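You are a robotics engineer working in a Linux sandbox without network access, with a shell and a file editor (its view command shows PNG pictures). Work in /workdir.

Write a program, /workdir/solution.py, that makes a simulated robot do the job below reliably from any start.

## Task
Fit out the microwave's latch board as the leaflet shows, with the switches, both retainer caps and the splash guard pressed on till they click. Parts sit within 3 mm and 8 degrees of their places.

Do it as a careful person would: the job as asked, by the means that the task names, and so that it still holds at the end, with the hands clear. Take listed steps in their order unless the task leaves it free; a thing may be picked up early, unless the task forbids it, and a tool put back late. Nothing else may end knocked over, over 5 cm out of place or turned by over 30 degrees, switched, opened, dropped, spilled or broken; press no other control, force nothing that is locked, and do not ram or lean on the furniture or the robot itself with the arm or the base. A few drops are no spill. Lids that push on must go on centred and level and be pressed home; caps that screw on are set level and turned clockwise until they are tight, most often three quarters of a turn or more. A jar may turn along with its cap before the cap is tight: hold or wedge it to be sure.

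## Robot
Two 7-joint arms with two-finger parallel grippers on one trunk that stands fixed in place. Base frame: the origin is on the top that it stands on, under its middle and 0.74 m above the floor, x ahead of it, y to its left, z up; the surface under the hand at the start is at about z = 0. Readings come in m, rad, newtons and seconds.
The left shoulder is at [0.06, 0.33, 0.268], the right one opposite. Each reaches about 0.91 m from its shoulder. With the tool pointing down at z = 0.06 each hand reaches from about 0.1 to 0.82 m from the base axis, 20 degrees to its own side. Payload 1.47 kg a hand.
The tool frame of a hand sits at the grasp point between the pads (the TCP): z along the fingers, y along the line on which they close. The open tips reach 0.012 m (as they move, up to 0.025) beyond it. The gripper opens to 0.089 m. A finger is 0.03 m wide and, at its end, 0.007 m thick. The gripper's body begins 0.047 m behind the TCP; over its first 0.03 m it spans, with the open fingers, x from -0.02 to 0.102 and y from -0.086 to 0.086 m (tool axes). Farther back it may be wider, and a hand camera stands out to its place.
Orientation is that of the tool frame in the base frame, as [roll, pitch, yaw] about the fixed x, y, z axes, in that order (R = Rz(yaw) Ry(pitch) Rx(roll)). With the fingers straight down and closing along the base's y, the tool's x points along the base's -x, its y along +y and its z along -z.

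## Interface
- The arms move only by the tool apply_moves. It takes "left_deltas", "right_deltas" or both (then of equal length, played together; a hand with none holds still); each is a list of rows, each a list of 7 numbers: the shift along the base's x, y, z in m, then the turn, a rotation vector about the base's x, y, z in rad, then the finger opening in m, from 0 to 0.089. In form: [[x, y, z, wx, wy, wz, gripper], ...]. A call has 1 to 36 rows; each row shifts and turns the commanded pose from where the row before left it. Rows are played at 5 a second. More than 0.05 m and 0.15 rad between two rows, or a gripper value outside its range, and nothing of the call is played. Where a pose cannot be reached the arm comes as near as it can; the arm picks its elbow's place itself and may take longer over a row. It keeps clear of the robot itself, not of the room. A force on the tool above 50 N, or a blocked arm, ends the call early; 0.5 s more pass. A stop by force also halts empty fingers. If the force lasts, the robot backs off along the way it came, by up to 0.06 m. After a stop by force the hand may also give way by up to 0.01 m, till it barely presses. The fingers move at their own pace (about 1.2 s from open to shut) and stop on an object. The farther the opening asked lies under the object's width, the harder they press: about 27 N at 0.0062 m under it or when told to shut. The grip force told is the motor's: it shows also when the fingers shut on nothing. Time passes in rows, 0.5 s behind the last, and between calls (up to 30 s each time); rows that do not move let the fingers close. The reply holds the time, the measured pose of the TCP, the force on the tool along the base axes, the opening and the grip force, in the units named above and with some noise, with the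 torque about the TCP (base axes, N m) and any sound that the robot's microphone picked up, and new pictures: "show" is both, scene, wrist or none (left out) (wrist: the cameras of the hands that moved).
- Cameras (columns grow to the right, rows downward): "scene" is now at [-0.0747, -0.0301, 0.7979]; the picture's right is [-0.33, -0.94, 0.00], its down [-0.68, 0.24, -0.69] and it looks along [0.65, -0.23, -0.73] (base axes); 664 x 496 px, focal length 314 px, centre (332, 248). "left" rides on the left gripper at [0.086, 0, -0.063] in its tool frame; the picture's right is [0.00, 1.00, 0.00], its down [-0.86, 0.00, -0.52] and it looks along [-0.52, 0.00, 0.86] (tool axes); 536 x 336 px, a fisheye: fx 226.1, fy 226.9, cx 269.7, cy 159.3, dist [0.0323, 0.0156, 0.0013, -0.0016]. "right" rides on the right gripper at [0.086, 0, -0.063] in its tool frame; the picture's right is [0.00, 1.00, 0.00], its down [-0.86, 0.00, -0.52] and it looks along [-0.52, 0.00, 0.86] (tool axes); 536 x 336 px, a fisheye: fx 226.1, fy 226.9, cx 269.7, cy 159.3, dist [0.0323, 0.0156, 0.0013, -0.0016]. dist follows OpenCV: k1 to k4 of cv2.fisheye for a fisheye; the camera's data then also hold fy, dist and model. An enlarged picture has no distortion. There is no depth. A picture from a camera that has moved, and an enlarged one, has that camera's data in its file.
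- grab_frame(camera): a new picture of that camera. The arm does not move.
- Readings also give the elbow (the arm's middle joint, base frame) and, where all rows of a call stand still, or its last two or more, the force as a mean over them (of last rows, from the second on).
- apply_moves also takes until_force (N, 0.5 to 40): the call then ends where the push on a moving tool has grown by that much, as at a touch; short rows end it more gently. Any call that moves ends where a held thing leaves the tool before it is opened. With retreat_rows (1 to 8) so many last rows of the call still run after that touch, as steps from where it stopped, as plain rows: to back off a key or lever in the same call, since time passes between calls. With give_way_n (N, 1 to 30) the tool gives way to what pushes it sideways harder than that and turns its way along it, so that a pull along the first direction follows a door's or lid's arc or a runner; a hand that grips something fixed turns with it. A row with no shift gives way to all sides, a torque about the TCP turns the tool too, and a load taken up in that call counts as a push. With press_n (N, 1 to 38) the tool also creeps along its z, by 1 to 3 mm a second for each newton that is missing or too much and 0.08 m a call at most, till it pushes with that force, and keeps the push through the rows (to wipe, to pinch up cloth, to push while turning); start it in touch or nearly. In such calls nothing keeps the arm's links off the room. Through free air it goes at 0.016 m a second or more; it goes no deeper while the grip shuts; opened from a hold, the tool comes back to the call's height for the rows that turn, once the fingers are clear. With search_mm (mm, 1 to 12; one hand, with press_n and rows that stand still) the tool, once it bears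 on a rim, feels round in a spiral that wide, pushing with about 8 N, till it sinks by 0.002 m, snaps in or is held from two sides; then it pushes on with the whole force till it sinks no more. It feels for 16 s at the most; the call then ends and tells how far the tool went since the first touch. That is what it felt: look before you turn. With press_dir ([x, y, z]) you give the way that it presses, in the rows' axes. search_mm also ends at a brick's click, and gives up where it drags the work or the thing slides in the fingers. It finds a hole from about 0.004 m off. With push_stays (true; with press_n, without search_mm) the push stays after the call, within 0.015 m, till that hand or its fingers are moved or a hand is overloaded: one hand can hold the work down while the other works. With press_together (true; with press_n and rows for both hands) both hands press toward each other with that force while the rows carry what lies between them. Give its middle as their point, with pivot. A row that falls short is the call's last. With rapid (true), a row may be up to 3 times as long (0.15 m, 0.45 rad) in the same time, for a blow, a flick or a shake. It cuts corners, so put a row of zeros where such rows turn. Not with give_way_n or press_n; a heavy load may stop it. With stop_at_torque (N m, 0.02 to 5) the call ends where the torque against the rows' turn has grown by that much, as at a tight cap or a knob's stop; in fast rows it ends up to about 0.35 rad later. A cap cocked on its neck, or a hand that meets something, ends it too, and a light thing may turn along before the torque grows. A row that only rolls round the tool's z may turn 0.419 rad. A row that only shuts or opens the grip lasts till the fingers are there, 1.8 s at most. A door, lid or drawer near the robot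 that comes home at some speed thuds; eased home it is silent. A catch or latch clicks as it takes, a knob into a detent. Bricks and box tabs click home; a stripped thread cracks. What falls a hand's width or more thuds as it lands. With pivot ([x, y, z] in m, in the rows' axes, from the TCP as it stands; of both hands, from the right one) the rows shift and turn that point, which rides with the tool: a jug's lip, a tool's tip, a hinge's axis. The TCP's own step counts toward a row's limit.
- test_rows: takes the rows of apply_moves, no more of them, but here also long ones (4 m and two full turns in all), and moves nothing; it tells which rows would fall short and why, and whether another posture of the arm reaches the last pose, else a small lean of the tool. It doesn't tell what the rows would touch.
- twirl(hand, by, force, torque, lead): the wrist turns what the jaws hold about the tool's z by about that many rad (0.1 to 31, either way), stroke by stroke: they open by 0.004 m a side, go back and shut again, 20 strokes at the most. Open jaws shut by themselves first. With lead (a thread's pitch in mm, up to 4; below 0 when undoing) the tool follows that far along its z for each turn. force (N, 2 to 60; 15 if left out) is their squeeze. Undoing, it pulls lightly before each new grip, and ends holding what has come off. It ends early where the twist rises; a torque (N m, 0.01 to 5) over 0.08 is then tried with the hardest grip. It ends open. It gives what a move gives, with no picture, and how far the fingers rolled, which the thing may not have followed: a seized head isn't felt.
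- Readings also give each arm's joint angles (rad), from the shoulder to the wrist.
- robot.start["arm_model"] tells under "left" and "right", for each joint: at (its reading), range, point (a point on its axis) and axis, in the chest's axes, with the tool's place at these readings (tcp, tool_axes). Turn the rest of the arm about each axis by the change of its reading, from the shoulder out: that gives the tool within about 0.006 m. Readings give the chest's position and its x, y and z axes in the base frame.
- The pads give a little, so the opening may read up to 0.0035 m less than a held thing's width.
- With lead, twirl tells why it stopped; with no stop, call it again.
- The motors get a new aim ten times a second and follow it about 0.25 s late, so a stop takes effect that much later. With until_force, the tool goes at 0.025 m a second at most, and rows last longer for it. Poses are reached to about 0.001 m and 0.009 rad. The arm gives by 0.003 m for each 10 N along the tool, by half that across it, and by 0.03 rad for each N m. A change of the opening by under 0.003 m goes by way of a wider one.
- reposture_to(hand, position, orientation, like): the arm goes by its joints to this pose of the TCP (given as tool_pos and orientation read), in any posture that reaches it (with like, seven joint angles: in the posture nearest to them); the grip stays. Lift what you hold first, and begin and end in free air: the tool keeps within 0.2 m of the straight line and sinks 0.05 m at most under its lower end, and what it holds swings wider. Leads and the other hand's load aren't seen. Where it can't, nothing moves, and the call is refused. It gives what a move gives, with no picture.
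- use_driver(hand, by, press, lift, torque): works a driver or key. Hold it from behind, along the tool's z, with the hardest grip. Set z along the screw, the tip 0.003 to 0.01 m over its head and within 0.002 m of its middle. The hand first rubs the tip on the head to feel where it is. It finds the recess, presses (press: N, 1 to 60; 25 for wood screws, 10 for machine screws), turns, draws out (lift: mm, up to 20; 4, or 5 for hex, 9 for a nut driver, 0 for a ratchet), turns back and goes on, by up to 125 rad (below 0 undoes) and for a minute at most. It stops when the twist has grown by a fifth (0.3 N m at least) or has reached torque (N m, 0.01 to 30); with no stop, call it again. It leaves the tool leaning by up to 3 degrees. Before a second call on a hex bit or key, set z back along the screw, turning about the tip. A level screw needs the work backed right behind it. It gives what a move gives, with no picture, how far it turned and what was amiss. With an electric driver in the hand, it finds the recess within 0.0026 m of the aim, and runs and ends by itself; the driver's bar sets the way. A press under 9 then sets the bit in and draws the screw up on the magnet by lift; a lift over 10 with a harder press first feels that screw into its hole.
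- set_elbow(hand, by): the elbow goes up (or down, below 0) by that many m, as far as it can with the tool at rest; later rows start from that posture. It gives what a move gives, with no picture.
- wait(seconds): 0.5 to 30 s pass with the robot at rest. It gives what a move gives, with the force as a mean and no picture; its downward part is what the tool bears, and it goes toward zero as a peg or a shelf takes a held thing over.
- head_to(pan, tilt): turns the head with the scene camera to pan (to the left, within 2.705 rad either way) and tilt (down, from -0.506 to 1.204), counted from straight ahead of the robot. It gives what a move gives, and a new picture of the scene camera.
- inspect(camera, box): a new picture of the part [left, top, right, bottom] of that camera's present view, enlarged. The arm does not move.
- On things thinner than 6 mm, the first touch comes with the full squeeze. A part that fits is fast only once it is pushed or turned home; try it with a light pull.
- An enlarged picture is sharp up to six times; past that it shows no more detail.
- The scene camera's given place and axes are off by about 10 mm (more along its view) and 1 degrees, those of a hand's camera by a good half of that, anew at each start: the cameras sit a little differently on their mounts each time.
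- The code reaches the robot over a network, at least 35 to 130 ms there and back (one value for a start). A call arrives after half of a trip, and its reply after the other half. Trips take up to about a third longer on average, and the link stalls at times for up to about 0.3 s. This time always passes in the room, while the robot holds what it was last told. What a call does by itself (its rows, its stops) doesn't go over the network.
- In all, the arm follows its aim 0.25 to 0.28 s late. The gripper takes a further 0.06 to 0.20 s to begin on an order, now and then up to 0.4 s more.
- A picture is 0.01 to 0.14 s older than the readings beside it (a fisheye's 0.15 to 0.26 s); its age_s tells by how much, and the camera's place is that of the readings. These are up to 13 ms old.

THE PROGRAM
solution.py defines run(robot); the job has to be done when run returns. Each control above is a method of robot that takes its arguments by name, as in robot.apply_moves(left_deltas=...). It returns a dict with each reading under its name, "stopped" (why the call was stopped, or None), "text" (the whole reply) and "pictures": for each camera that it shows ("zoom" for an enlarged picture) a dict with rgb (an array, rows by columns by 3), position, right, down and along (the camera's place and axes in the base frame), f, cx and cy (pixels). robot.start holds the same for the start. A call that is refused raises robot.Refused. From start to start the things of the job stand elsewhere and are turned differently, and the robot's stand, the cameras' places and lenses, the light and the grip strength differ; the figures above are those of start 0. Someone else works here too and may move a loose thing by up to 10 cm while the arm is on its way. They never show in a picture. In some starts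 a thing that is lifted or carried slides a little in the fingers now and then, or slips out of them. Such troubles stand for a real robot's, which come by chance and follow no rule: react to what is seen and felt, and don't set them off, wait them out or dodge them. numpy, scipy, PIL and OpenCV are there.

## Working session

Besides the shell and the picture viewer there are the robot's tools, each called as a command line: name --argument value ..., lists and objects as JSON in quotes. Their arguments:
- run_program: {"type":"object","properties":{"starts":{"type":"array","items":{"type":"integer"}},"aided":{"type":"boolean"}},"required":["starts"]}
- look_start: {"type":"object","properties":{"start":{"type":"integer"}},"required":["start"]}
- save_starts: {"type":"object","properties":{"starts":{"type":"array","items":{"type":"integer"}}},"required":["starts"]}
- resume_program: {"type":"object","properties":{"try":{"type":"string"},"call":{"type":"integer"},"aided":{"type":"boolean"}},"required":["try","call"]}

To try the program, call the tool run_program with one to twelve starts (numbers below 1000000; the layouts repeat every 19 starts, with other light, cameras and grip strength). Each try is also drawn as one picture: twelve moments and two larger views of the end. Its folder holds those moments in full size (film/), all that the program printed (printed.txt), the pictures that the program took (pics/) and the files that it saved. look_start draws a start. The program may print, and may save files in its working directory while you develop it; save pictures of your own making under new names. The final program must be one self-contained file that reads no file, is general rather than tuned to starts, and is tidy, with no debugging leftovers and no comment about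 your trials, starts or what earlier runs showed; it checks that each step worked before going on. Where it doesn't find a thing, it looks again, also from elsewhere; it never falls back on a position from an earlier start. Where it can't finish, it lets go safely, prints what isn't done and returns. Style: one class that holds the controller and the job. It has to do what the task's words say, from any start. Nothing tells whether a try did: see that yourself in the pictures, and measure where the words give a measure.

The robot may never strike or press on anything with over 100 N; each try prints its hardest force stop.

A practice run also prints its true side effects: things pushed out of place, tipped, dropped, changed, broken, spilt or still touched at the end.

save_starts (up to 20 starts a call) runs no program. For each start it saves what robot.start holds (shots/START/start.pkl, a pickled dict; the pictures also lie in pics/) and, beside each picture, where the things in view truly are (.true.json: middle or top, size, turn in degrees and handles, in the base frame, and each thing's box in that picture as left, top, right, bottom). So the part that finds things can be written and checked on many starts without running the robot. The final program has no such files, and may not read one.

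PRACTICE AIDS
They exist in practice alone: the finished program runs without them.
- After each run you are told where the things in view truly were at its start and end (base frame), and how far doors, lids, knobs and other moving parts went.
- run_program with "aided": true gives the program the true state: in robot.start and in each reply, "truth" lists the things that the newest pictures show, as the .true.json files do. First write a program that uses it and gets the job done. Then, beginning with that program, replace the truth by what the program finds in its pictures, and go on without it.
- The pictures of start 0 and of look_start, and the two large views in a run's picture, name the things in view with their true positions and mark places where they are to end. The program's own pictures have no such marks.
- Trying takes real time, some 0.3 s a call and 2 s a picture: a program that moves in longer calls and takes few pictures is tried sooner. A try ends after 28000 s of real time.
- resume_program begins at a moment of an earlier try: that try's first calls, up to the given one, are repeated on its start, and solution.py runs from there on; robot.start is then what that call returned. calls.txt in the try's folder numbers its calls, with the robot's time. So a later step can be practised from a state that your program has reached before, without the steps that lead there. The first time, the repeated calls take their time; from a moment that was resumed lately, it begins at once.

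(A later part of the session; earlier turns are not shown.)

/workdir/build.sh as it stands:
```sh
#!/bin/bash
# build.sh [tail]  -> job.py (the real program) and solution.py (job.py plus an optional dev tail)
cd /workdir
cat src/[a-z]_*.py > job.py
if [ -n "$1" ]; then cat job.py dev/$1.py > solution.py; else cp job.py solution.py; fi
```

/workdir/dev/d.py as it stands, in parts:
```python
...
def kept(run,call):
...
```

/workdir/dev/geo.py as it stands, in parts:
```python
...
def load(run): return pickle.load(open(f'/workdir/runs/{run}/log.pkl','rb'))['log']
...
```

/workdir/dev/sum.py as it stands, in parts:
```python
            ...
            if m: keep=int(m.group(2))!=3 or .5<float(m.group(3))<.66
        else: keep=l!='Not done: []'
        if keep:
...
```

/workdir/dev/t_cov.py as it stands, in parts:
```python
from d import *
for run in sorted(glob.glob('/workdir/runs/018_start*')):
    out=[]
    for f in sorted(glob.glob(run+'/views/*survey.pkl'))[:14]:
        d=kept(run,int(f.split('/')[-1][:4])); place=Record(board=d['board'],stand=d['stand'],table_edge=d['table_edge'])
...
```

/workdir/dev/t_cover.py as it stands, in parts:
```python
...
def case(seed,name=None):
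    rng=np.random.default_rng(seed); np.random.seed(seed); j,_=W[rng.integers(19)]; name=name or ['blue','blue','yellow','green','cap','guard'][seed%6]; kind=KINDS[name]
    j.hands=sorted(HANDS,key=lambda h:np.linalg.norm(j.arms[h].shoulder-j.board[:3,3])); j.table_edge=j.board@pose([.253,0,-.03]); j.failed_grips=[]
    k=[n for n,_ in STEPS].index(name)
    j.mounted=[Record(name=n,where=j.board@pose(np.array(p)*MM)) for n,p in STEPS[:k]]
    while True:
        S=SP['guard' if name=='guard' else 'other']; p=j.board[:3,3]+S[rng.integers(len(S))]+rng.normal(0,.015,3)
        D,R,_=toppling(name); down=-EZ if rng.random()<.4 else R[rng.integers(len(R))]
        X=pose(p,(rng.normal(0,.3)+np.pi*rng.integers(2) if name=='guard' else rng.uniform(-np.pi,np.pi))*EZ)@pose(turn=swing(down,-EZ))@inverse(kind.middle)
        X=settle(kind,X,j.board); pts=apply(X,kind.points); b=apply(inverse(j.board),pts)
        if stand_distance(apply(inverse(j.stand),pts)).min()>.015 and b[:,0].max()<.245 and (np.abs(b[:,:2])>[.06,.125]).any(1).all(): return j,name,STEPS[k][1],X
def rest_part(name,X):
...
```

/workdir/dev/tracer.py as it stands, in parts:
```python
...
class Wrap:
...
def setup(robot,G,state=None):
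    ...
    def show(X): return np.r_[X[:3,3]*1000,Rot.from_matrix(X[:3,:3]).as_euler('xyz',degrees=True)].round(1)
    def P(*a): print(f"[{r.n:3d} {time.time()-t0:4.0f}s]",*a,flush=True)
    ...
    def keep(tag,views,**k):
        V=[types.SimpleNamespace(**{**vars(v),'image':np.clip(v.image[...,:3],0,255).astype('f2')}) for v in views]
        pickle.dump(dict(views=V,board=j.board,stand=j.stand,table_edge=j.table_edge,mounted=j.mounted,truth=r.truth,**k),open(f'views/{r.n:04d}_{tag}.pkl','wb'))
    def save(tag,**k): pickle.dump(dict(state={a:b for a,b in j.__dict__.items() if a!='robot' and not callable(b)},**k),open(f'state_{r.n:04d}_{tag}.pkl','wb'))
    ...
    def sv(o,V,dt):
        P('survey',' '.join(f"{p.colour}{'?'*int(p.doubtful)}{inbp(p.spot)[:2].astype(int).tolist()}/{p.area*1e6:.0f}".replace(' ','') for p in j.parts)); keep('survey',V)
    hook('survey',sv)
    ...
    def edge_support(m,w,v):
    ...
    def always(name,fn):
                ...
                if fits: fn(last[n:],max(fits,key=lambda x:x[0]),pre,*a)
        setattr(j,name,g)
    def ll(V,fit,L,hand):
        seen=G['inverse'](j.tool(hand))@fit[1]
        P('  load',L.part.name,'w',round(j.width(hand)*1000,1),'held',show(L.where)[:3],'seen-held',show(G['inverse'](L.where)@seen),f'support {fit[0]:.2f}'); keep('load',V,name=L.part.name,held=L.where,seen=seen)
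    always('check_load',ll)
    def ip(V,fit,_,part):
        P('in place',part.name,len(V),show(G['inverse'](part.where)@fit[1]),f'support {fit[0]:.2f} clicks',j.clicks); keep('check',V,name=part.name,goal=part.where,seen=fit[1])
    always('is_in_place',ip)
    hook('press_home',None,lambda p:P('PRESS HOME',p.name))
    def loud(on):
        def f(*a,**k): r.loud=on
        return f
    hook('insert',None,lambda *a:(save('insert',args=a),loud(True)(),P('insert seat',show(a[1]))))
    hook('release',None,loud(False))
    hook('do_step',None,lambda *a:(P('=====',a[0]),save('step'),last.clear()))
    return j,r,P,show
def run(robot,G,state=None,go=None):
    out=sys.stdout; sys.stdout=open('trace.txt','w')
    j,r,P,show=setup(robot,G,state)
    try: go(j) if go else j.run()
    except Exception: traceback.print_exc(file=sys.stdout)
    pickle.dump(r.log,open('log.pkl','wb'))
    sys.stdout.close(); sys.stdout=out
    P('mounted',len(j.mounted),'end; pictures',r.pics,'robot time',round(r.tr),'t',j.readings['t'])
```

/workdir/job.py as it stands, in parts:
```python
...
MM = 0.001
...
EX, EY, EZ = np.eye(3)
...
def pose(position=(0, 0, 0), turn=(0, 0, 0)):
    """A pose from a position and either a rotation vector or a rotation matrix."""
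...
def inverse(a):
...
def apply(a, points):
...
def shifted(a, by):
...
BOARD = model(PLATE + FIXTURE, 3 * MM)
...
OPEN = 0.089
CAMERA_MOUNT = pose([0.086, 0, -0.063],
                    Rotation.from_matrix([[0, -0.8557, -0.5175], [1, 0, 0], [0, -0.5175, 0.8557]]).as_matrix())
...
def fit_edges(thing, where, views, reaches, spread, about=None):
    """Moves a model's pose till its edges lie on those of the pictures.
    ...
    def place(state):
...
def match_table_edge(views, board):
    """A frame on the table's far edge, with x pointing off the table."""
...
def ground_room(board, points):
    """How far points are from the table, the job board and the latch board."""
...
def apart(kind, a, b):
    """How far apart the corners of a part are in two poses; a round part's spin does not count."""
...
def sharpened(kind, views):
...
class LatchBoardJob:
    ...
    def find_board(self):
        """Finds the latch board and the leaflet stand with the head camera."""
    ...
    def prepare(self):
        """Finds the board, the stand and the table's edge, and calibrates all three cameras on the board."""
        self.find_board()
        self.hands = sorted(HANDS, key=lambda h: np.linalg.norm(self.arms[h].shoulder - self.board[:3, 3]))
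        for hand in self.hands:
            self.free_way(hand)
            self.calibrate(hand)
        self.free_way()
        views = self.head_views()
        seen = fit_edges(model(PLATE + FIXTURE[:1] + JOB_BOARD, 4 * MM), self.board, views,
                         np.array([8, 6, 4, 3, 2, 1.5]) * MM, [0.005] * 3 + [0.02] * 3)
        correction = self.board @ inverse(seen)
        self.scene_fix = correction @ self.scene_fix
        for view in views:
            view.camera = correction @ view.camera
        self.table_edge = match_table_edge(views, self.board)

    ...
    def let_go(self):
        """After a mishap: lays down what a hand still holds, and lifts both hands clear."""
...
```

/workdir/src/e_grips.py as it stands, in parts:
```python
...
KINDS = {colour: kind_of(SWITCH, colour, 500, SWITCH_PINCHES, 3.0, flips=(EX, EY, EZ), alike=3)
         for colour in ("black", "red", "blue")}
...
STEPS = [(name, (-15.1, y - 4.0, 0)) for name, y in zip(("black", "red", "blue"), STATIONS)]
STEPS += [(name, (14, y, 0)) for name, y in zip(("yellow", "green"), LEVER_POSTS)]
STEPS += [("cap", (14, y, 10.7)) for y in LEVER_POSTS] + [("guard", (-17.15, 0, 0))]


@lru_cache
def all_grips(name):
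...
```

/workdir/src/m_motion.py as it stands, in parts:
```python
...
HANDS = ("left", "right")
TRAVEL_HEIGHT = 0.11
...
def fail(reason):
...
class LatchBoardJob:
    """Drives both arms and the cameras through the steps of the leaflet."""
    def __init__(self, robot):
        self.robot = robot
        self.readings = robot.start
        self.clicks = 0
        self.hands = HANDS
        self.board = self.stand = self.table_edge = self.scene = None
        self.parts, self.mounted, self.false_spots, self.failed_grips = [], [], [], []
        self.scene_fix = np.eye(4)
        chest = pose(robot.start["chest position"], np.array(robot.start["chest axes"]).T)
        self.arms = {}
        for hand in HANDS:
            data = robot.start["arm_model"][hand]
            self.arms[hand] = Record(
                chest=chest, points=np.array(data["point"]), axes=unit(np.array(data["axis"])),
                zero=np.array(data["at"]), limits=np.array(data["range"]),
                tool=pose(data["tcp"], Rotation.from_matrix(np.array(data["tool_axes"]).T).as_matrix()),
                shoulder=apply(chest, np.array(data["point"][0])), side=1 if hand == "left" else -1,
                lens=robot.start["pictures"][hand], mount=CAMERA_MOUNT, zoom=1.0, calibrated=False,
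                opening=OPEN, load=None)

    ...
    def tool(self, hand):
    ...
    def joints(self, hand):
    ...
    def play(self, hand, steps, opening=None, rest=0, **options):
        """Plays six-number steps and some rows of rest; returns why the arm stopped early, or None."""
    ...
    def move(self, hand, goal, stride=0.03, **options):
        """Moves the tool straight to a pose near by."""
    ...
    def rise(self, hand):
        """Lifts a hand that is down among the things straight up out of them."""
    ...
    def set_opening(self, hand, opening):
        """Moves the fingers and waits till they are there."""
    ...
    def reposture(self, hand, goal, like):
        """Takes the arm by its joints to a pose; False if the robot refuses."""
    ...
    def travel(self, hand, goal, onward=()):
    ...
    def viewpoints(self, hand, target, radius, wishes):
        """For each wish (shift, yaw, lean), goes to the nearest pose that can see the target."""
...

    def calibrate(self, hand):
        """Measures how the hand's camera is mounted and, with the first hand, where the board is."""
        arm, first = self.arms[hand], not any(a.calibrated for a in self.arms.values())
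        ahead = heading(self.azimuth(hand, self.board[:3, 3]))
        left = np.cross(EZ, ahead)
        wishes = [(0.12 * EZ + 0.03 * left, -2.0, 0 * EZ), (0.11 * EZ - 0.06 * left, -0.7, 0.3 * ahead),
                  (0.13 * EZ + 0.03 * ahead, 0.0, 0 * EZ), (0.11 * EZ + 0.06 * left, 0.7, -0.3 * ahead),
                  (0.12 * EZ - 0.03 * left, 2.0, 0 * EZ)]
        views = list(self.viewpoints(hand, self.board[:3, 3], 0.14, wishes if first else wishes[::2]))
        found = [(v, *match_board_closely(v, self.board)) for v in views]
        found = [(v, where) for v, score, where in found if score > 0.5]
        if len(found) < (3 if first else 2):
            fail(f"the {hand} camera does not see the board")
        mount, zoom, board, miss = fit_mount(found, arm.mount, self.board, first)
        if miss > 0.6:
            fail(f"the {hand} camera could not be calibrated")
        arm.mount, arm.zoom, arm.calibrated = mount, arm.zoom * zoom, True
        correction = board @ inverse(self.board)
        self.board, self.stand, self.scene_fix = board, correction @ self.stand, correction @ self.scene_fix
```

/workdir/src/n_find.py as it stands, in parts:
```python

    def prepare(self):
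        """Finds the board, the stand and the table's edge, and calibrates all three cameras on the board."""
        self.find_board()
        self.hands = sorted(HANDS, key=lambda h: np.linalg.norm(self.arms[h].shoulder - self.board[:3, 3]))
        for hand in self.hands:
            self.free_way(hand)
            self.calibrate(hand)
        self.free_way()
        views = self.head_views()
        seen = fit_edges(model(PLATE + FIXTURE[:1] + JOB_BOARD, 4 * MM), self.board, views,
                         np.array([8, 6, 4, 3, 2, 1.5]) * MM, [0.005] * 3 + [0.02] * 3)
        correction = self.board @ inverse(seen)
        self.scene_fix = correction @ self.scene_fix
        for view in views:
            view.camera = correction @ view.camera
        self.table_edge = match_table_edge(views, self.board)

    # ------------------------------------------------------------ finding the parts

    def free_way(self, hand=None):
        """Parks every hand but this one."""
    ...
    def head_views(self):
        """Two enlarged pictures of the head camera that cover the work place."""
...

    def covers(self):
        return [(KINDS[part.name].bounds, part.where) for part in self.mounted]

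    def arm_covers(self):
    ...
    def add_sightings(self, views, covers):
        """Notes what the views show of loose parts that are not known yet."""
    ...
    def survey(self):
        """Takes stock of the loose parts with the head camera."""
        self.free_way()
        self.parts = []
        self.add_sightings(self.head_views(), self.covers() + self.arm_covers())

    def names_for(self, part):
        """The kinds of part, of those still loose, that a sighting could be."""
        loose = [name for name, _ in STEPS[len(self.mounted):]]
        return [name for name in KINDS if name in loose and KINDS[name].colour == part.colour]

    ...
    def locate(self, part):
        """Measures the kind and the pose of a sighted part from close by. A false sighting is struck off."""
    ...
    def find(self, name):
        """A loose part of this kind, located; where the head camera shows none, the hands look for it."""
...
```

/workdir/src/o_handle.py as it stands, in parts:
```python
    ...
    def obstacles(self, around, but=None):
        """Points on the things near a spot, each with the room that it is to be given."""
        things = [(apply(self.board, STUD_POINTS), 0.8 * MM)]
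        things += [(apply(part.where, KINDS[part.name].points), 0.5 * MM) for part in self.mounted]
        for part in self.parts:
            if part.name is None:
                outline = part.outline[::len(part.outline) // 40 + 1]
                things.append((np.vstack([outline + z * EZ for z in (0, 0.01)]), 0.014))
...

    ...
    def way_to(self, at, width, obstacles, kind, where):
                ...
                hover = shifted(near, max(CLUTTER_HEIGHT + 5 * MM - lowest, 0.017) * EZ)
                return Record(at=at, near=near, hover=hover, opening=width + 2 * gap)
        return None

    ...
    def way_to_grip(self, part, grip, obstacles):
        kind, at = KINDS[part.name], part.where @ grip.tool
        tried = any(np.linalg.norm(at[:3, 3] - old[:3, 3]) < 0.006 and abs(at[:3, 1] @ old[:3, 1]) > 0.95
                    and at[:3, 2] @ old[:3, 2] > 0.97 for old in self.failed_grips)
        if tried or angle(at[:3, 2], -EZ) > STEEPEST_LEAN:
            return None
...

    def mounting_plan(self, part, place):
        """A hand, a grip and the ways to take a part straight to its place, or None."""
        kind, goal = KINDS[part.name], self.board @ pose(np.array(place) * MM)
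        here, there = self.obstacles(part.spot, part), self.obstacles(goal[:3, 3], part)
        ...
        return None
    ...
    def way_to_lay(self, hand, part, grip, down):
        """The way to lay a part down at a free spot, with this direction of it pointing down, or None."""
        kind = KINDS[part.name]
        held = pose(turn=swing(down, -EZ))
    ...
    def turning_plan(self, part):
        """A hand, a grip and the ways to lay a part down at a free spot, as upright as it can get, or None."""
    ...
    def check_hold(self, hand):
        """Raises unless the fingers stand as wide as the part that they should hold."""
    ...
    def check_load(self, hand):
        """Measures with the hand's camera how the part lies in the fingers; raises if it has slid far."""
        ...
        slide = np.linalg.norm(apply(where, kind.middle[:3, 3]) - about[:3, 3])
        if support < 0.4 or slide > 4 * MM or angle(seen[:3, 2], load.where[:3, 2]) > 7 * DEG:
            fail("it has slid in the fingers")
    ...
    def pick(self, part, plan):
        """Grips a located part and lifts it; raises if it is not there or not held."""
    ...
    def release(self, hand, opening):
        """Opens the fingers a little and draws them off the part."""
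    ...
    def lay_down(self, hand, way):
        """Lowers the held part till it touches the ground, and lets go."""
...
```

```bash
cd /workdir && cat > src/p_mount.py <<'E'

    # ------------------------------------------------------------ putting the parts on

    def insert(self, hand, seat):
        """Lowers the held part to its seat, feels for its pins or its post if need be, and pushes it on."""
        up, snaps = self.board[:3, 2], self.arms[hand].load.kind.snaps
        beyond = shifted(seat, -6 * MM * up)

        def is_high():
            return self.clicks < 1 and (self.tool(hand)[:3, 3] - seat[:3, 3]) @ up > 3.3 * MM

        self.clicks = 0
        self.move(hand, beyond, stride=2 * MM, until_force=3)
        for radius in (3, 4):
            if is_high():
                self.check_hold(hand)
                self.play(hand, [], rest=3, press_n=8, search_mm=radius)
        if is_high():
            self.rise(hand)
            fail("it does not go onto its place")
        if snaps and self.clicks < 1:
            self.move(hand, beyond, stride=MM, until_force=14)

    def put_on(self, plan):
        """Carries the held part to its place, puts it on and lets go."""
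        hand = plan.hand
        self.travel(hand, plan.put.hover, [plan.put.near, plan.put.at])
        self.check_hold(hand)
        self.check_load(hand)
        seat = plan.goal @ inverse(self.arms[hand].load.where)
        self.reposture(hand, shifted(seat, 0.026 * self.board[:3, 2]), self.joints(hand))
        self.insert(hand, seat)
        self.release(hand, plan.put.opening)

    def press_home(self, hand, way):
        """Presses on a part in its place with the shut fingertips."""
        self.set_opening(hand, 0)
        self.travel(hand, way.hover, [way.near, way.at])
        self.reposture(hand, way.near, self.joints(hand))
        self.move(hand, way.at, stride=2 * MM, until_force=3)
        self.play(hand, [], rest=8, press_n=25)
        self.move(hand, way.hover, stride=0.01)

    def misfit(self, hand, kind, goal):
        """How far from its place the hand's camera shows a part; infinite if it shows none there."""
        target = apply(goal, kind.middle[:3, 3])
        wishes = [((TRAVEL_HEIGHT - target[2]) * EZ, yaw, 0 * EZ) for yaw in (-1.0, 1.0)]
        views = sharpened(kind, list(self.viewpoints(hand, target, kind.size / 2 + 0.012, wishes)))
        if not views:
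            fail("its place cannot be seen")
        where = fit_edges(kind.model, goal, views, np.array([2.5, 1.5, 1, 0.6]) * MM, [3 * MM] * 3 + [0.1] * 3,
                          goal @ kind.middle)
        return apart(kind, where, goal) if edge_support(kind.model, where, views) > 0.42 else np.inf

    def mount(self, part, plan):
        """Puts a located part on, and makes sure that it is in its place and has clicked."""
        kind = KINDS[part.name]
        self.pick(part, plan)
        self.clicks = 0
        self.attempt(self.put_on, plan)
        misfit = self.misfit(plan.hand, kind, plan.goal)
        if kind.snaps and self.clicks < 1 and misfit < 6 * MM:
            self.press_home(plan.hand, plan.put)
            misfit = self.misfit(plan.hand, kind, plan.goal)
        if misfit > 2.5 * MM:
            fail("it does not sit in its place")
        if kind.snaps and self.clicks < 1:
            fail("it has not clicked")
        self.done += 1

    def near_to(self, spots):
        """The loose parts within a hand's span of these spots, the nearest first."""
        def gap(part):
            return np.linalg.norm(part.outline[:, None] - spots, axis=2).min()

        return sorted((part for part in self.parts if gap(part) < 0.1), key=gap)

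    def make_room(self, part, goal):
        """Lays down at a free spot what lies on the board, or else the part itself, or else a neighbour of it."""
        strays = [p for p in self.near_to([goal[:3, 3]]) if ground_room(self.board, p.spot * [1, 1, 0] + 0.02 * EZ) < 0]
        neighbours = [p for p in self.near_to([part.spot])
                      if p is not part and all(np.linalg.norm(p.spot - spot) > 0.03 for spot in self.laid_spots)]
        for mover in (*strays, part, *neighbours):
            plan = self.turning_plan(mover)
            if plan:
                self.pick(mover, plan)
                self.lay_down(plan.hand, plan.put)
                self.laid_spots.append(plan.put.spot)
                return
        self.failed_grips.clear()
        fail("there is no way to grip it")

    def try_step(self):
        """One go at the next step: puts its part on, or else makes that part handier."""
        self.survey()
        name, goal = self.places()[self.done]
        part = self.find(name)
        while True:
            plan = self.mounting_plan(part, goal)
            unknown = [p for p in self.near_to([part.spot, goal[:3, 3]]) if p.name is None]
            if plan or not unknown:
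                break
            self.locate(unknown[0])
        if plan:
            self.mount(part, plan)
        else:
            self.make_room(part, goal)

    def attempt(self, action, *arguments):
        """Carries out an action and tells if it went well; after a mishap it lets go of what the hands hold."""
        for task, given in ((action, arguments), (self.let_go, ())):
            try:
                task(*given)
                return task is action
            except (RuntimeError, ValueError, IndexError, cv2.error, self.robot.Refused) as trouble:
                self.troubles.append(str(trouble))
                print(f"Step {self.done + 1}: {trouble}")
        return False

    def do_step(self):
        """Works at the next step till it is done or there is no more hope; tells which."""
        before, self.troubles, self.laid_spots = self.done, [], []
        for _ in range(14):
            self.attempt(self.try_step)
            if self.done > before or any(self.troubles.count(trouble) > 4 for trouble in self.troubles):
                break
        return self.done > before

    def run(self):
        ready = any(self.attempt(self.prepare, lift) for lift in (0, 0.015, 0.03))
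        while ready and self.done < len(STEPS):
            ready = self.do_step()
        if self.stand is not None:
            self.attempt(self.free_way)
        if self.done < len(STEPS):
            print("Not put on:", ", ".join(NAMES[name] for name, _ in STEPS[self.done:]))


def run(robot):
    LatchBoardJob(robot).run()
E
python - <<'E'
def sub(f,a,b,n=1):
    s=open(f).read(); assert s.count(a)>=1,(f,a); open(f,'w').write(s.replace(a,b) if n==0 else s.replace(a,b,n))
e='src/e_grips.py'
sub(e,'''+ [("guard", (-17.15, 0, 0))]
''','''+ [("guard", (-17.15, 0, 0))]
NAMES = dict(black="black switch", red="red switch", blue="blue switch", yellow="yellow lever",
             green="green lever", cap="retainer cap", guard="splash guard")
''')
m='src/m_motion.py'
sub(m,'''        self.clicks = 0
        self.hands = HANDS
        self.board = self.stand = self.table_edge = self.scene = None
        self.parts, self.mounted, self.false_spots, self.failed_grips = [], [], [], []
''','''        self.hands = HANDS
        self.done = self.clicks = 0
        self.board = self.stand = self.table_edge = self.scene = self.board_support = None
        self.parts, self.false_spots, self.laid_spots, self.failed_grips, self.troubles = [], [], [], [], []
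''')
sub(m,'''lens=robot.start["pictures"][hand], mount=CAMERA_MOUNT, zoom=1.0, calibrated=False,
                opening=OPEN, load=None)''','''lens=robot.start["pictures"][hand], mount=CAMERA_MOUNT, zoom=1.0, opening=OPEN, load=None)''')
sub(m,'''    def calibrate(self, hand):
        """Measures how the hand's camera is mounted and, with the first hand, where the board is."""
        arm, first = self.arms[hand], not any(a.calibrated for a in self.arms.values())
''','''    def calibrate(self, hand, lift):
        """Measures how the hand's camera is mounted and, with the first hand, where the board is."""
        arm, first = self.arms[hand], hand == self.hands[0]
''')
sub(m,'''        views = list(self.viewpoints(hand, self.board[:3, 3], 0.14, wishes if first else wishes[::2]))
''','''        wishes = [(shift + lift * EZ, yaw, lean) for shift, yaw, lean in (wishes if first else wishes[::2])]
        views = list(self.viewpoints(hand, self.board[:3, 3], 0.14, wishes))
''')
sub(m,'''arm.mount, arm.zoom, arm.calibrated = mount, arm.zoom * zoom, True''','''arm.mount, arm.zoom = mount, arm.zoom * zoom''')
n='src/n_find.py'
sub(n,'def prepare(self):','def prepare(self, lift=0.0):')
sub(n,'self.calibrate(hand)','self.calibrate(hand, lift)')
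sub(n,'''        self.table_edge = match_table_edge(views, self.board)
''','''        self.table_edge = match_table_edge(views, self.board)
        self.board_support = edge_support(BOARD, self.board, views)
''')
sub(n,'''    def covers(self):
        return [(KINDS[part.name].bounds, part.where) for part in self.mounted]
''','''    def places(self):
        """The name of each step's part and its pose in its place."""
        return [(name, self.board @ pose(np.array(place) * MM)) for name, place in STEPS]

    def covers(self):
        """The mounted parts that are not to be looked at; after a mishap, a part may lie on the coloured ones."""
        return [(KINDS[name].bounds, where) for name, where in self.places()[:self.done]
                if KINDS[name].colour == "black" or not self.troubles]
''')
sub(n,'''        """Takes stock of the loose parts with the head camera."""
        self.free_way()
        self.parts = []
        self.add_sightings(self.head_views(), self.covers() + self.arm_covers())
''','''        """Takes stock of the loose parts with the head camera, and measures the board anew if it has moved."""
        self.free_way()
        views = self.head_views()
        if edge_support(BOARD, self.board, views) < 0.6 * self.board_support:
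            self.prepare()
            views = self.head_views()
        self.parts = []
        self.add_sightings(views, self.covers() + self.arm_covers())
''')
sub(n,'STEPS[len(self.mounted):]','STEPS[self.done:]')
o='src/o_handle.py'
sub(o,'''[(apply(part.where, KINDS[part.name].points), 0.5 * MM) for part in self.mounted]''','''[(apply(where, KINDS[name].points), 0.5 * MM) for name, where in self.places()[:self.done]]''')
sub(o,'''return Record(at=at, near=near, hover=hover, opening=width + 2 * gap)''','''return Record(at=at, near=near, hover=hover, opening=width + 2 * gap,
                              spot=apply(where, kind.middle[:3, 3]))''')
sub(o,'''        tried = any(np.linalg.norm(at[:3, 3] - old[:3, 3]) < 0.006 and abs(at[:3, 1] @ old[:3, 1]) > 0.95
                    and at[:3, 2] @ old[:3, 2] > 0.97 for old in self.failed_grips)
        if tried or angle''','''        failures = sum(np.linalg.norm(at[:3, 3] - old[:3, 3]) < 0.006 and abs(at[:3, 1] @ old[:3, 1]) > 0.95
                       and at[:3, 2] @ old[:3, 2] > 0.97 for old in self.failed_grips)
        if failures > 1 or angle''')
sub(o,'''    def mounting_plan(self, part, place):''','''    def mounting_plan(self, part, goal):''')
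sub(o,'''kind, goal = KINDS[part.name], self.board @ pose(np.array(place) * MM)''','''kind = KINDS[part.name]''')
sub(o,'slide > 4 * MM or','slide > 7 * MM or')
# dev tools
t='dev/tracer.py'
sub(t,'mounted=j.mounted','done=j.done')
sub(t,"always('is_in_place',ip)","always('misfit',ip)")
sub(t,'''    def ip(V,fit,_,part):
        P('in place',part.name,len(V),show(G['inverse'](part.where)@fit[1]),f'support {fit[0]:.2f} clicks',j.clicks); keep('check',V,name=part.name,goal=part.where,seen=fit[1])''','''    def ip(V,fit,_,hand,kind,goal):
        name=G['STEPS'][j.done][0]; P('in place',name,len(V),show(G['inverse'](goal)@fit[1]),f'support {fit[0]:.2f} clicks',j.clicks); keep('check',V,name=name,goal=goal,seen=fit[1])''')
sub(t,"lambda p:P('PRESS HOME',p.name)","lambda *a:P('PRESS HOME')")
sub(t,"P('=====',a[0])","P('=====',G['STEPS'][j.done][0])")
sub(t,"len(j.mounted)","j.done")
sub(t,"P('survey',","P('survey',f'{es(G[\"BOARD\"],j.board,V[-2:])/j.board_support:.2f}',")
sub('dev/t_cover.py',"j.mounted=[Record(name=n,where=j.board@pose(np.array(p)*MM)) for n,p in STEPS[:k]]","j.done=k")
sub('dev/t_cover.py',"return j,name,STEPS[k][1],X","return j,name,j.places()[k][1],X")
E
./build.sh trace; cd dev; cat > t_sup.py <<'E'
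from d import *
for run in sorted(glob.glob('/workdir/runs/018_start*')):
    out=[]
    for f in sorted(glob.glob(run+'/views/*survey.pkl'))[:12]:
        d=kept(run,int(f.split('/')[-1][:4])); out.append(edge_support(BOARD,d['board'],d['views']))
    print(run[-6:],np.array(out),np.array([edge_support(BOARD,shifted(d['board'],np.array(v)*MM),d['views']) for v in((2,0,0),(0,2,0),(0,4,0),(4,4,0),(0,40,0),(30,30,0))]))
    # support of an empty place
E
python t_sup.py; grep -h "in place" ../runs/018*/printed.txt | sed -e 's/.*place \(\w*\).*support \(....\).*/\1 \2/' | sort | awk '{a[$1]=a[$1]" "$2} END{for(k in a)print k,a[k]}'
```

```text
start0 [0.59 0.6  0.6  0.61 0.61 0.6  0.61 0.61 0.6  0.6  0.6  0.6 ] [0.43 0.45 0.46 0.25 0.44 0.24]
start1 [0.35 0.35 0.36 0.37 0.38 0.36 0.36 0.37 0.36 0.38 0.37 0.36] [0.36 0.36 0.33 0.2  0.32 0.17]
start2 [0.61 0.6  0.6  0.6  0.62 0.61 0.61 0.61 0.6 ] [0.38 0.44 0.44 0.25 0.45 0.23]
start3 [0.54 0.54 0.53 0.54 0.53 0.53 0.53 0.53 0.53 0.54 0.54 0.53] [0.51 0.39 0.39 0.21 0.39 0.21]
start4 [0.55 0.55 0.55 0.55 0.55 0.56 0.56 0.55 0.55 0.55 0.55 0.55] [0.54 0.34 0.36 0.19 0.37 0.24]
start5 [0.51 0.5  0.5  0.5  0.5  0.5  0.5  0.5  0.5  0.5 ] [0.38 0.44 0.41 0.24 0.38 0.18]
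start6 [0.52 0.54 0.53 0.54 0.56 0.55 0.55 0.55 0.55] [0.4  0.44 0.45 0.23 0.4  0.21]
start7 [0.57 0.57 0.6  0.59 0.59 0.59 0.59 0.57 0.58 0.59 0.69] [0.29 0.54 0.55 0.22 0.51 0.16]
start8 [0.53 0.54 0.55 0.54 0.55 0.56 0.55 0.55 0.59 0.59 0.58 0.58] [0.36 0.45 0.45 0.25 0.41 0.16]
start9 [0.4  0.39 0.39 0.39 0.4  0.4  0.4  0.4  0.4  0.4 ] [0.46 0.32 0.37 0.22 0.32 0.27]
guard  0.65 0.66 0.67 0.68 0.68 0.69 0.71
cap  0.45 0.56 0.63 0.64 0.66 0.66 0.67 0.68 0.68 0.68 0.69 0.70 0.70 0.71 0.71 0.71 0.72 0.73
red  0.67 0.75 0.77 0.79 0.80 0.81 0.82 0.82 0.82 0.82
yellow  0.70 0.71 0.72 0.73 0.74 0.74 0.74 0.75 0.75
black  0.68 0.69 0.74 0.75 0.77 0.77 0.78 0.79 0.80 0.81
green  0.69 0.72 0.72 0.75 0.75 0.77 0.77 0.79 0.79
blue  0.74 0.77 0.78 0.79 0.80 0.80 0.81 0.82 0.82
```

```bash
cd /workdir && python - <<'E'
def sub(f,a,b,n=1):
    s=open(f).read(); assert s.count(a)>=1,(f,a); open(f,'w').write(s.replace(a,b) if n==0 else s.replace(a,b,n))
n='src/n_find.py'
sub(n,'''        self.board_support = edge_support(BOARD, self.board, views)
''','')
sub(n,'def prepare(self, lift=0.0):','def prepare(self, lift):')
sub(n,'''        """Takes stock of the loose parts with the head camera, and measures the board anew if it has moved."""
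        self.free_way()
        views = self.head_views()
        if edge_support(BOARD, self.board, views) < 0.6 * self.board_support:
            self.prepare()
            views = self.head_views()
        self.parts = []
        self.add_sightings(views, self.covers() + self.arm_covers())
''','''        """Takes stock of the loose parts with the head camera."""
        self.free_way()
        self.parts = []
        self.add_sightings(self.head_views(), self.covers() + self.arm_covers())
''')
sub(n,'''        self.find_board()
''','''        if self.stand is not None:
            self.free_way()
        self.find_board()
''')
sub('src/m_motion.py',' = self.scene = self.board_support = None',' = self.scene = None')
sub('dev/tracer.py',"f'{es(G[\"BOARD\"],j.board,V[-2:])/j.board_support:.2f}',","")
p='src/p_mount.py'
s=open(p).read(); a=s.index('    def do_step'); b=s.index('\n\ndef run(robot)')
s=s[:a]+'''    def do_step(self):
        """Works at the next step; False if it goes wrong again and again."""
        before, self.troubles, self.laid_spots = self.done, [], []
        for _ in range(9):
            self.attempt(self.try_step)
            if self.done > before or len(self.troubles) > 3:
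                break
        return self.done > before

    def run(self):
        """Does the steps in their order. Where one will not work, all is measured anew from other heights."""
        for lift in (0, 0.015, 0.03, 0.005):
            going = self.done < len(STEPS) and self.attempt(self.prepare, lift)
            while going and self.done < len(STEPS):
                going = self.do_step()
        if self.stand is not None:
            self.attempt(self.free_way)
        if self.done < len(STEPS):
            print("Not put on:", ", ".join(NAMES[name] for name, _ in STEPS[self.done:]))
'''+s[b:]
open(p,'w').write(s)
E
./build.sh trace; python -m pyflakes job.py 2>&1 | head; grep -n "outline" src/*.py | grep -v "^src/[cd]_"
```

```text
python3.13: No module named pyflakes
src/e_grips.py:28:    Half turns about the flips' axes are easily mistaken: the first ones keep the outline alike, or all the same.
src/o_handle.py:10:                outline = part.outline[::len(part.outline) // 40 + 1]
src/o_handle.py:11:                things.append((np.vstack([outline + z * EZ for z in (0, 0.01)]), 0.014))
src/o_handle.py:75:        others = np.vstack([self.board[:3, 3], *(p.outline if p.name is None else apply(p.where, KINDS[p.name].points)
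src/p_mount.py:74:            return np.linalg.norm(part.outline[:, None] - spots, axis=2).min()
```

```bash
cd /workdir && python - <<'E'
def sub(f,a,b,n=1):
    s=open(f).read(); assert s.count(a)>=1,(f,a); open(f,'w').write(s.replace(a,b) if n==0 else s.replace(a,b,n))
p='src/p_mount.py'
s=open(p).read(); a=s.index('    def attempt'); b=s.index('\n\ndef run(robot)')
s=s[:a]+'''    def attempt(self, action, *arguments):
        """Carries out an action and tells whether it went well."""
        try:
            action(*arguments)
        except (RuntimeError, ValueError, IndexError, cv2.error, self.robot.Refused) as trouble:
            self.troubles += 1
            print(f"Trouble after {self.done} of {len(STEPS)} steps: {trouble}")
            return False
        return True

    def do_step(self):
        """Works at the next step; False if it goes wrong again and again."""
        before, self.troubles, self.laid_spots = self.done, 0, []
        for _ in range(10):
            self.attempt(self.try_step)
            if self.done > before or self.troubles > 4:
                break
        return self.done > before

    def clear_hands(self):
        """Lays down what is held and parks both hands, once the room is known."""
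        if self.stand is not None:
            self.let_go()
            self.free_way()

    def run(self):
        """Does the steps in their order. Where one will not work, all is measured anew from other heights."""
        for lift in (0, 0.015, 0.03, 0.005):
            going = self.done < len(STEPS) and self.attempt(self.prepare, lift)
            while going and self.done < len(STEPS):
                going = self.do_step()
        self.attempt(self.clear_hands)
        if self.done < len(STEPS):
            print("Not put on:", ", ".join(NAMES[name] for name, _ in STEPS[self.done:]))
'''+s[b:]
open(p,'w').write(s)
sub(p,'''        self.attempt(self.put_on, plan)
''','''        self.attempt(self.put_on, plan)
        self.let_go()
''')
sub('src/n_find.py','''        if self.stand is not None:
            self.free_way()
''','''        self.clear_hands()
''')
sub('src/n_find.py','''        self.free_way()
        self.parts = []''','''        self.clear_hands()
        self.parts = []''')
sub('src/m_motion.py','self.done = self.clicks = 0','self.done = self.clicks = self.troubles = 0')
sub('src/m_motion.py','self.failed_grips, self.troubles = [], [], [], [], []','self.failed_grips = [], [], [], []')
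sub('dev/sum.py',"else: keep=l!='Not done: []'","else: keep=True")
E
./build.sh trace; python -c "import job"
```

```text
(no output)
```

run_program --starts '[1,3,8,10,11,12,13,14,15,16,17]' --aided true

```text
start 1: the program ran to its end; ended at 791 s after 427 calls; force stops 0; side effects: none; picture: runs/019_start1/film.png
truly, at the start (base frame, m): yellow switch lever middle [0.575, 0.003, 0.005], turned -39.0 degrees; green switch lever middle [0.457, 0.127, 0.017], turned 106.0 degrees; black door switch middle [0.432, -0.081, 0.017], turned -79.0 degrees; red door switch middle [0.458, -0.231, 0.005], turned -143.0 degrees; blue door switch middle [0.496, 0.294, 0.005], turned 71.0 degrees; black retainer cap middle [0.293, 0.258, 0.018], turned -59.0 degrees; black retainer cap middle [0.368, 0.322, 0.006], turned -165.0 degrees; splash guard middle [0.539, 0.0, 0.011], turned -91.0 degrees; latch board middle [0.352, 0.04, 0.03], turned 90.0 degrees; latch leaflet middle [0.163, -0.003, 0.133], turned 92.0 degrees; latch job board middle [0.4, 0.04, 0.006], turned 90.0 degrees
truly, at the end (base frame, m): yellow switch lever middle [0.362, -0.011, 0.035], turned 90.0 degrees; green switch lever middle [0.362, 0.073, 0.035], turned 90.0 degrees; black door switch middle [0.338, -0.026, 0.035], turned 90.0 degrees; red door switch middle [0.338, 0.04, 0.035], turned 90.0 degrees; blue door switch middle [0.338, 0.106, 0.035], turned 90.0 degrees; black retainer cap middle [0.366, 0.0, 0.046], turned 22.0 degrees; black retainer cap middle [0.366, 0.073, 0.046], turned -62.0 degrees; splash guard middle [0.334, 0.04, 0.044], turned 90.0 degrees
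[427 1190s] mounted 8 end; pictures 105 robot time 1020 t 790.8

start 3: the program ran to its end; ended at 561 s after 340 calls; force stops 0; side effects: none; picture: runs/019_start3/film.png
truly, at the start (base frame, m): yellow switch lever middle [0.309, -0.111, 0.017], turned -177.0 degrees; green switch lever middle [0.3, 0.357, 0.005], turned 127.0 degrees; black door switch middle [0.571, 0.014, 0.005], turned 88.0 degrees; red door switch middle [0.538, 0.176, 0.005], turned 73.0 degrees; blue door switch middle [0.277, 0.245, 0.009], turned 68.0 degrees; black retainer cap middle [0.484, 0.235, 0.018], turned 175.0 degrees; black retainer cap middle [0.535, 0.29, 0.006], turned 66.0 degrees; splash guard middle [0.465, 0.04, 0.026], turned 90.0 degrees; latch board middle [0.352, 0.04, 0.03], turned 90.0 degrees; latch leaflet middle [0.162, -0.002, 0.133], turned 91.0 degrees; latch job board middle [0.4, 0.04, 0.006], turned 90.0 degrees
truly, at the end (base frame, m): yellow switch lever middle [0.361, -0.011, 0.035], turned 90.0 degrees; green switch lever middle [0.362, 0.073, 0.035], turned 90.0 degrees; black door switch middle [0.338, -0.026, 0.035], turned 90.0 degrees; red door switch middle [0.338, 0.04, 0.035], turned 90.0 degrees; blue door switch middle [0.338, 0.106, 0.035], turned 90.0 degrees; black retainer cap middle [0.366, 0.073, 0.046], turned 166.0 degrees; black retainer cap middle [0.366, 0.0, 0.046], turned 156.0 degrees; splash guard middle [0.334, 0.04, 0.044], turned 90.0 degrees
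[340  879s] mounted 8 end; pictures 83 robot time 774 t 561.4

start 8: the program ran to its end; ended at 803 s after 482 calls; force stops 0; side effects: none; picture: runs/019_start8/film.png
truly, at the start (base frame, m): yellow switch lever middle [0.506, -0.073, 0.017], turned -153.0 degrees; green switch lever middle [0.296, 0.348, 0.005], turned 97.0 degrees; black door switch middle [0.507, 0.015, 0.017], turned 79.0 degrees; red door switch middle [0.351, -0.285, 0.005], turned 149.0 degrees; blue door switch middle [0.52, 0.07, 0.005], turned -95.0 degrees; black retainer cap middle [0.558, 0.138, 0.006], turned 18.0 degrees; black retainer cap middle [0.451, 0.065, 0.018], turned -116.0 degrees; splash guard middle [0.562, 0.019, 0.014], turned 93.0 degrees; latch board middle [0.352, 0.04, 0.03], turned 90.0 degrees; latch job board middle [0.4, 0.04, 0.006], turned 90.0 degrees; latch leaflet middle [0.158, -0.005, 0.133], turned 90.0 degrees
truly, at the end (base frame, m): yellow switch lever middle [0.362, -0.012, 0.035], turned 91.0 degrees; green switch lever middle [0.362, 0.073, 0.035], turned 90.0 degrees; black door switch middle [0.338, -0.025, 0.035], turned 90.0 degrees; red door switch middle [0.338, 0.041, 0.035], turned 90.0 degrees; blue door switch middle [0.338, 0.107, 0.035], turned 90.0 degrees; black retainer cap middle [0.366, 0.073, 0.046], turned 8.0 degrees; black retainer cap middle [0.366, 0.0, 0.046], turned -89.0 degrees; splash guard middle [0.334, 0.04, 0.044], turned 90.0 degrees
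[482 1144s] mounted 8 end; pictures 122 robot time 1011 t 803.3

start 10: the program ran to its end; ended at 714 s after 424 calls; force stops 0; side effects: none; picture: runs/019_start10/film.png
truly, at the start (base frame, m): yellow switch lever middle [0.395, -0.109, 0.017], turned 160.0 degrees; green switch lever middle [0.427, 0.148, 0.017], turned -88.0 degrees; black door switch middle [0.441, -0.273, 0.005], turned -96.0 degrees; red door switch middle [0.548, 0.159, 0.005], turned 127.0 degrees; blue door switch middle [0.428, 0.271, 0.013], turned 131.0 degrees; black retainer cap middle [0.518, -0.017, 0.006], turned -10.0 degrees; black retainer cap middle [0.557, -0.008, 0.006], turned -4.0 degrees; splash guard middle [0.466, 0.04, 0.026], turned 90.0 degrees; latch board middle [0.352, 0.04, 0.03], turned 90.0 degrees; latch job board middle [0.4, 0.04, 0.006], turned 90.0 degrees; latch leaflet middle [0.169, -0.002, 0.133], turned 92.0 degrees
truly, at the end (base frame, m): yellow switch lever middle [0.362, -0.012, 0.035], turned 90.0 degrees; green switch lever middle [0.362, 0.073, 0.035], turned 90.0 degrees; black door switch middle [0.338, -0.026, 0.035], turned 90.0 degrees; red door switch middle [0.338, 0.04, 0.035], turned 90.0 degrees; blue door switch middle [0.338, 0.106, 0.035], turned 91.0 degrees; black retainer cap middle [0.366, 0.073, 0.046], turned -11.0 degrees; black retainer cap middle [0.366, 0.0, 0.046], turned -161.0 degrees; splash guard middle [0.334, 0.04, 0.044], turned 90.0 degrees
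[424 1080s] mounted 8 end; pictures 105 robot time 940 t 714.3

start 11: the program ran to its end; ended at 988 s after 617 calls; force stops 0; side effects: none; picture: runs/019_start11/film.png
truly, at the start (base frame, m): yellow switch lever middle [0.607, -0.234, 0.005], turned -68.0 degrees; green switch lever middle [0.501, -0.075, 0.017], turned -65.0 degrees; black door switch middle [0.465, -0.483, 0.017], turned 176.0 degrees; red door switch middle [0.538, -0.402, 0.017], turned -152.0 degrees; blue door switch middle [0.374, -0.068, 0.017], turned -108.0 degrees; black retainer cap middle [0.486, 0.012, 0.006], turned -118.0 degrees; black retainer cap middle [0.315, -0.069, 0.006], turned 139.0 degrees; splash guard middle [0.515, -0.26, 0.026], turned 90.0 degrees; latch leaflet middle [0.22, -0.361, 0.133], turned 89.0 degrees; latch board middle [0.402, -0.26, 0.03], turned 90.0 degrees; latch job board middle [0.45, -0.26, 0.006], turned 90.0 degrees
truly, at the end (base frame, m): yellow switch lever middle [0.412, -0.312, 0.035], turned 90.0 degrees; green switch lever middle [0.412, -0.227, 0.035], turned 90.0 degrees; black door switch middle [0.388, -0.326, 0.035], turned 90.0 degrees; red door switch middle [0.388, -0.26, 0.035], turned 90.0 degrees; blue door switch middle [0.388, -0.194, 0.035], turned 90.0 degrees; black retainer cap middle [0.416, -0.3, 0.046], turned -51.0 degrees; black retainer cap middle [0.416, -0.227, 0.046], turned -88.0 degrees; splash guard middle [0.384, -0.26, 0.044], turned 90.0 degrees; latch leaflet middle [0.22, -0.361, 0.133], turned 89.0 degrees; blue work t-shirt middle [0.339, 0.671, 0.016]; latch board middle [0.402, -0.26, 0.03], turned 90.0 degrees; latch job board middle [0.45, -0.26, 0.006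], turned 90.0 degrees
[617 1507s] mounted 8 end; pictures 179 robot time 1296 t 988.0

start 12: the program ran to its end; ended at 754 s after 431 calls; force stops 0; side effects: none; picture: runs/019_start12/film.png
truly, at the start (base frame, m): yellow switch lever middle [0.544, -0.018, 0.005], turned 82.0 degrees; green switch lever middle [0.339, 0.337, 0.017], turned -11.0 degrees; black door switch middle [0.464, -0.1, 0.009], turned -177.0 degrees; red door switch middle [0.443, 0.068, 0.017], turned -97.0 degrees; blue door switch middle [0.538, 0.389, 0.005], turned -56.0 degrees; black retainer cap middle [0.459, 0.024, 0.018], turned 93.0 degrees; black retainer cap middle [0.554, 0.08, 0.006], turned 179.0 degrees; splash guard middle [0.553, 0.228, 0.012], turned 111.0 degrees; latch job board middle [0.4, 0.14, 0.006], turned 90.0 degrees; latch board middle [0.352, 0.14, 0.03], turned 90.0 degrees; latch leaflet middle [0.166, -0.017, 0.133], turned 88.0 degrees
truly, at the end (base frame, m): yellow switch lever middle [0.362, 0.089, 0.035], turned 89.0 degrees; green switch lever middle [0.362, 0.173, 0.035], turned 89.0 degrees; black door switch middle [0.338, 0.074, 0.035], turned 90.0 degrees; red door switch middle [0.338, 0.14, 0.035], turned 90.0 degrees; blue door switch middle [0.338, 0.206, 0.035], turned 90.0 degrees; black retainer cap middle [0.366, 0.173, 0.046], turned 123.0 degrees; black retainer cap middle [0.366, 0.1, 0.046], turned 20.0 degrees; splash guard middle [0.334, 0.14, 0.044], turned 90.0 degrees
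[431 1111s] mounted 8 end; pictures 104 robot time 966 t 753.7

start 13: the program ran to its end; ended at 647 s after 383 calls; force stops 0; side effects: none; picture: runs/019_start13/film.png
truly, at the start (base frame, m): yellow switch lever middle [0.58, -0.032, 0.007], turned -57.0 degrees; green switch lever middle [0.6, 0.095, 0.005], turned -135.0 degrees; black door switch middle [0.585, -0.207, 0.005], turned 110.0 degrees; red door switch middle [0.534, -0.4, 0.005], turned -117.0 degrees; blue door switch middle [0.496, 0.07, 0.017], turned 33.0 degrees; black retainer cap middle [0.427, 0.142, 0.006], turned 163.0 degrees; black retainer cap middle [0.352, 0.097, 0.018], turned -123.0 degrees; splash guard middle [0.515, -0.11, 0.026], turned 90.0 degrees; latch leaflet middle [0.219, -0.175, 0.133], turned 89.0 degrees; latch board middle [0.402, -0.11, 0.03], turned 90.0 degrees; latch job board middle [0.45, -0.11, 0.006], turned 90.0 degrees
truly, at the end (base frame, m): yellow switch lever middle [0.411, -0.162, 0.035], turned 90.0 degrees; green switch lever middle [0.411, -0.077, 0.035], turned 90.0 degrees; black door switch middle [0.388, -0.175, 0.035], turned 90.0 degrees; red door switch middle [0.388, -0.109, 0.035], turned 90.0 degrees; blue door switch middle [0.388, -0.043, 0.035], turned 90.0 degrees; black retainer cap middle [0.416, -0.077, 0.046], turned -157.0 degrees; black retainer cap middle [0.416, -0.15, 0.046], turned -102.0 degrees; splash guard middle [0.384, -0.11, 0.044], turned 90.0 degrees; latch leaflet middle [0.219, -0.175, 0.133], turned 89.0 degrees; blue work t-shirt middle [0.339, 0.821, 0.016]
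[383 1054s] mounted 8 end; pictures 94 robot time 920 t 647.0

start 14: the program ran to its end; ended at 682 s after 403 calls; force stops 0; side effects: none; picture: runs/019_start14/film.png
truly, at the start (base frame, m): yellow switch lever middle [0.526, 0.032, 0.017], turned -172.0 degrees; green switch lever middle [0.453, 0.352, 0.005], turned 154.0 degrees; black door switch middle [0.44, -0.147, 0.017], turned -123.0 degrees; red door switch middle [0.463, -0.077, 0.017], turned -67.0 degrees; blue door switch middle [0.557, 0.183, 0.005], turned -52.0 degrees; black retainer cap middle [0.564, -0.036, 0.006], turned 59.0 degrees; black retainer cap middle [0.309, 0.279, 0.006], turned 91.0 degrees; splash guard middle [0.504, 0.173, 0.026], turned 90.0 degrees; latch job board middle [0.4, 0.04, 0.006], turned 90.0 degrees; latch board middle [0.352, 0.04, 0.03], turned 90.0 degrees; latch leaflet middle [0.17, -0.006, 0.133], turned 89.0 degrees
truly, at the end (base frame, m): yellow switch lever middle [0.362, -0.011, 0.035], turned 91.0 degrees; green switch lever middle [0.362, 0.073, 0.035], turned 90.0 degrees; black door switch middle [0.338, -0.026, 0.035], turned 90.0 degrees; red door switch middle [0.338, 0.04, 0.035], turned 90.0 degrees; blue door switch middle [0.338, 0.106, 0.035], turned 90.0 degrees; black retainer cap middle [0.366, 0.073, 0.046], turned 143.0 degrees; black retainer cap middle [0.366, 0.0, 0.046], turned 59.0 degrees; splash guard middle [0.335, 0.04, 0.044], turned 90.0 degrees
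[403 1048s] mounted 8 end; pictures 100 robot time 916 t 681.9

start 15: the program ran to its end; ended at 534 s after 313 calls; force stops 0; side effects: none; picture: runs/019_start15/film.png
truly, at the start (base frame, m): yellow switch lever middle [0.497, 0.106, 0.017], turned -150.0 degrees; green switch lever middle [0.471, 0.2, 0.017], turned 90.0 degrees; black door switch middle [0.551, -0.131, 0.005], turned -66.0 degrees; red door switch middle [0.415, -0.224, 0.005], turned -161.0 degrees; blue door switch middle [0.443, 0.327, 0.005], turned -60.0 degrees; black retainer cap middle [0.363, 0.287, 0.006], turned 66.0 degrees; black retainer cap middle [0.56, -0.074, 0.006], turned -7.0 degrees; splash guard middle [0.545, 0.222, 0.014], turned 115.0 degrees; latch board middle [0.352, 0.04, 0.03], turned 90.0 degrees; latch job board middle [0.4, 0.04, 0.006], turned 90.0 degrees; latch leaflet middle [0.161, 0.037, 0.133], turned 90.0 degrees
truly, at the end (base frame, m): yellow switch lever middle [0.362, -0.012, 0.035], turned 90.0 degrees; green switch lever middle [0.362, 0.073, 0.035], turned 90.0 degrees; black door switch middle [0.338, -0.026, 0.035], turned 90.0 degrees; red door switch middle [0.338, 0.04, 0.035], turned 90.0 degrees; blue door switch middle [0.338, 0.106, 0.035], turned 90.0 degrees; black retainer cap middle [0.366, 0.0, 0.046], turned -105.0 degrees; black retainer cap middle [0.366, 0.073, 0.046], turned -72.0 degrees; splash guard middle [0.334, 0.04, 0.044], turned 90.0 degrees
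[313  816s] mounted 8 end; pictures 78 robot time 726 t 534.0

start 16: the program ran to its end; ended at 661 s after 400 calls; force stops 0; side effects: none; picture: runs/019_start16/film.png
truly, at the start (base frame, m): yellow switch lever middle [0.564, -0.297, 0.015], turned -177.0 degrees; green switch lever middle [0.599, -0.003, 0.005], turned 120.0 degrees; black door switch middle [0.462, -0.495, 0.005], turned -24.0 degrees; red door switch middle [0.36, -0.392, 0.017], turned 146.0 degrees; blue door switch middle [0.362, 0.089, 0.005], turned 98.0 degrees; black retainer cap middle [0.623, -0.296, 0.006], turned 26.0 degrees; black retainer cap middle [0.517, -0.226, 0.018], turned -33.0 degrees; splash guard middle [0.577, -0.167, 0.014], turned -107.0 degrees; latch board middle [0.402, -0.21, 0.03], turned 90.0 degrees; latch job board middle [0.45, -0.21, 0.006], turned 90.0 degrees; latch leaflet middle [0.222, -0.324, 0.133], turned 92.0 degrees
truly, at the end (base frame, m): yellow switch lever middle [0.412, -0.262, 0.035], turned 90.0 degrees; green switch lever middle [0.411, -0.177, 0.035], turned 90.0 degrees; black door switch middle [0.388, -0.276, 0.035], turned 90.0 degrees; red door switch middle [0.388, -0.21, 0.035], turned 90.0 degrees; blue door switch middle [0.388, -0.144, 0.035], turned 90.0 degrees; black retainer cap middle [0.416, -0.25, 0.046], turned -38.0 degrees; black retainer cap middle [0.416, -0.177, 0.046], turned 11.0 degrees; splash guard middle [0.384, -0.21, 0.044], turned 90.0 degrees; latch leaflet middle [0.222, -0.324, 0.133], turned 92.0 degrees; blue work t-shirt middle [0.339, 0.721, 0.016]; latch board middle [0.402, -0.21, 0.03], turned 90.0 degrees; latch job board middle [0.45, -0.21, 0.006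], turned 90.0 degrees
[400 1078s] mounted 8 end; pictures 100 robot time 948 t 660.5

start 17: the program ran to its end; ended at 700 s after 415 calls; force stops 0; side effects: none; picture: runs/019_start17/film.png
truly, at the start (base frame, m): yellow switch lever middle [0.57, -0.413, 0.017], turned -157.0 degrees; green switch lever middle [0.507, -0.213, 0.017], turned 35.0 degrees; black door switch middle [0.356, -0.442, 0.013], turned -96.0 degrees; red door switch middle [0.509, -0.119, 0.017], turned 37.0 degrees; blue door switch middle [0.308, 0.043, 0.005], turned -125.0 degrees; black retainer cap middle [0.62, -0.227, 0.006], turned 134.0 degrees; black retainer cap middle [0.549, -0.146, 0.018], turned -1.0 degrees; splash guard middle [0.608, -0.054, 0.014], turned 82.0 degrees; latch leaflet middle [0.22, -0.302, 0.133], turned 91.0 degrees; latch board middle [0.402, -0.21, 0.03], turned 90.0 degrees; latch job board middle [0.45, -0.21, 0.006], turned 90.0 degrees
truly, at the end (base frame, m): yellow switch lever middle [0.412, -0.262, 0.035], turned 90.0 degrees; green switch lever middle [0.412, -0.177, 0.035], turned 89.0 degrees; black door switch middle [0.388, -0.276, 0.035], turned 90.0 degrees; red door switch middle [0.388, -0.21, 0.035], turned 90.0 degrees; blue door switch middle [0.388, -0.144, 0.035], turned 90.0 degrees; black retainer cap middle [0.416, -0.25, 0.046], turned -22.0 degrees; black retainer cap middle [0.416, -0.177, 0.046], turned -88.0 degrees; splash guard middle [0.385, -0.21, 0.044], turned 90.0 degrees; latch leaflet middle [0.22, -0.302, 0.133], turned 91.0 degrees; blue work t-shirt middle [0.339, 0.721, 0.016]; latch board middle [0.402, -0.21, 0.03], turned 90.0 degrees; latch job board middle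 [0.45, -0.21, 0.006], turned 90.0 degrees
[415 1069s] mounted 8 end; pictures 101 robot time 922 t 699.8
```

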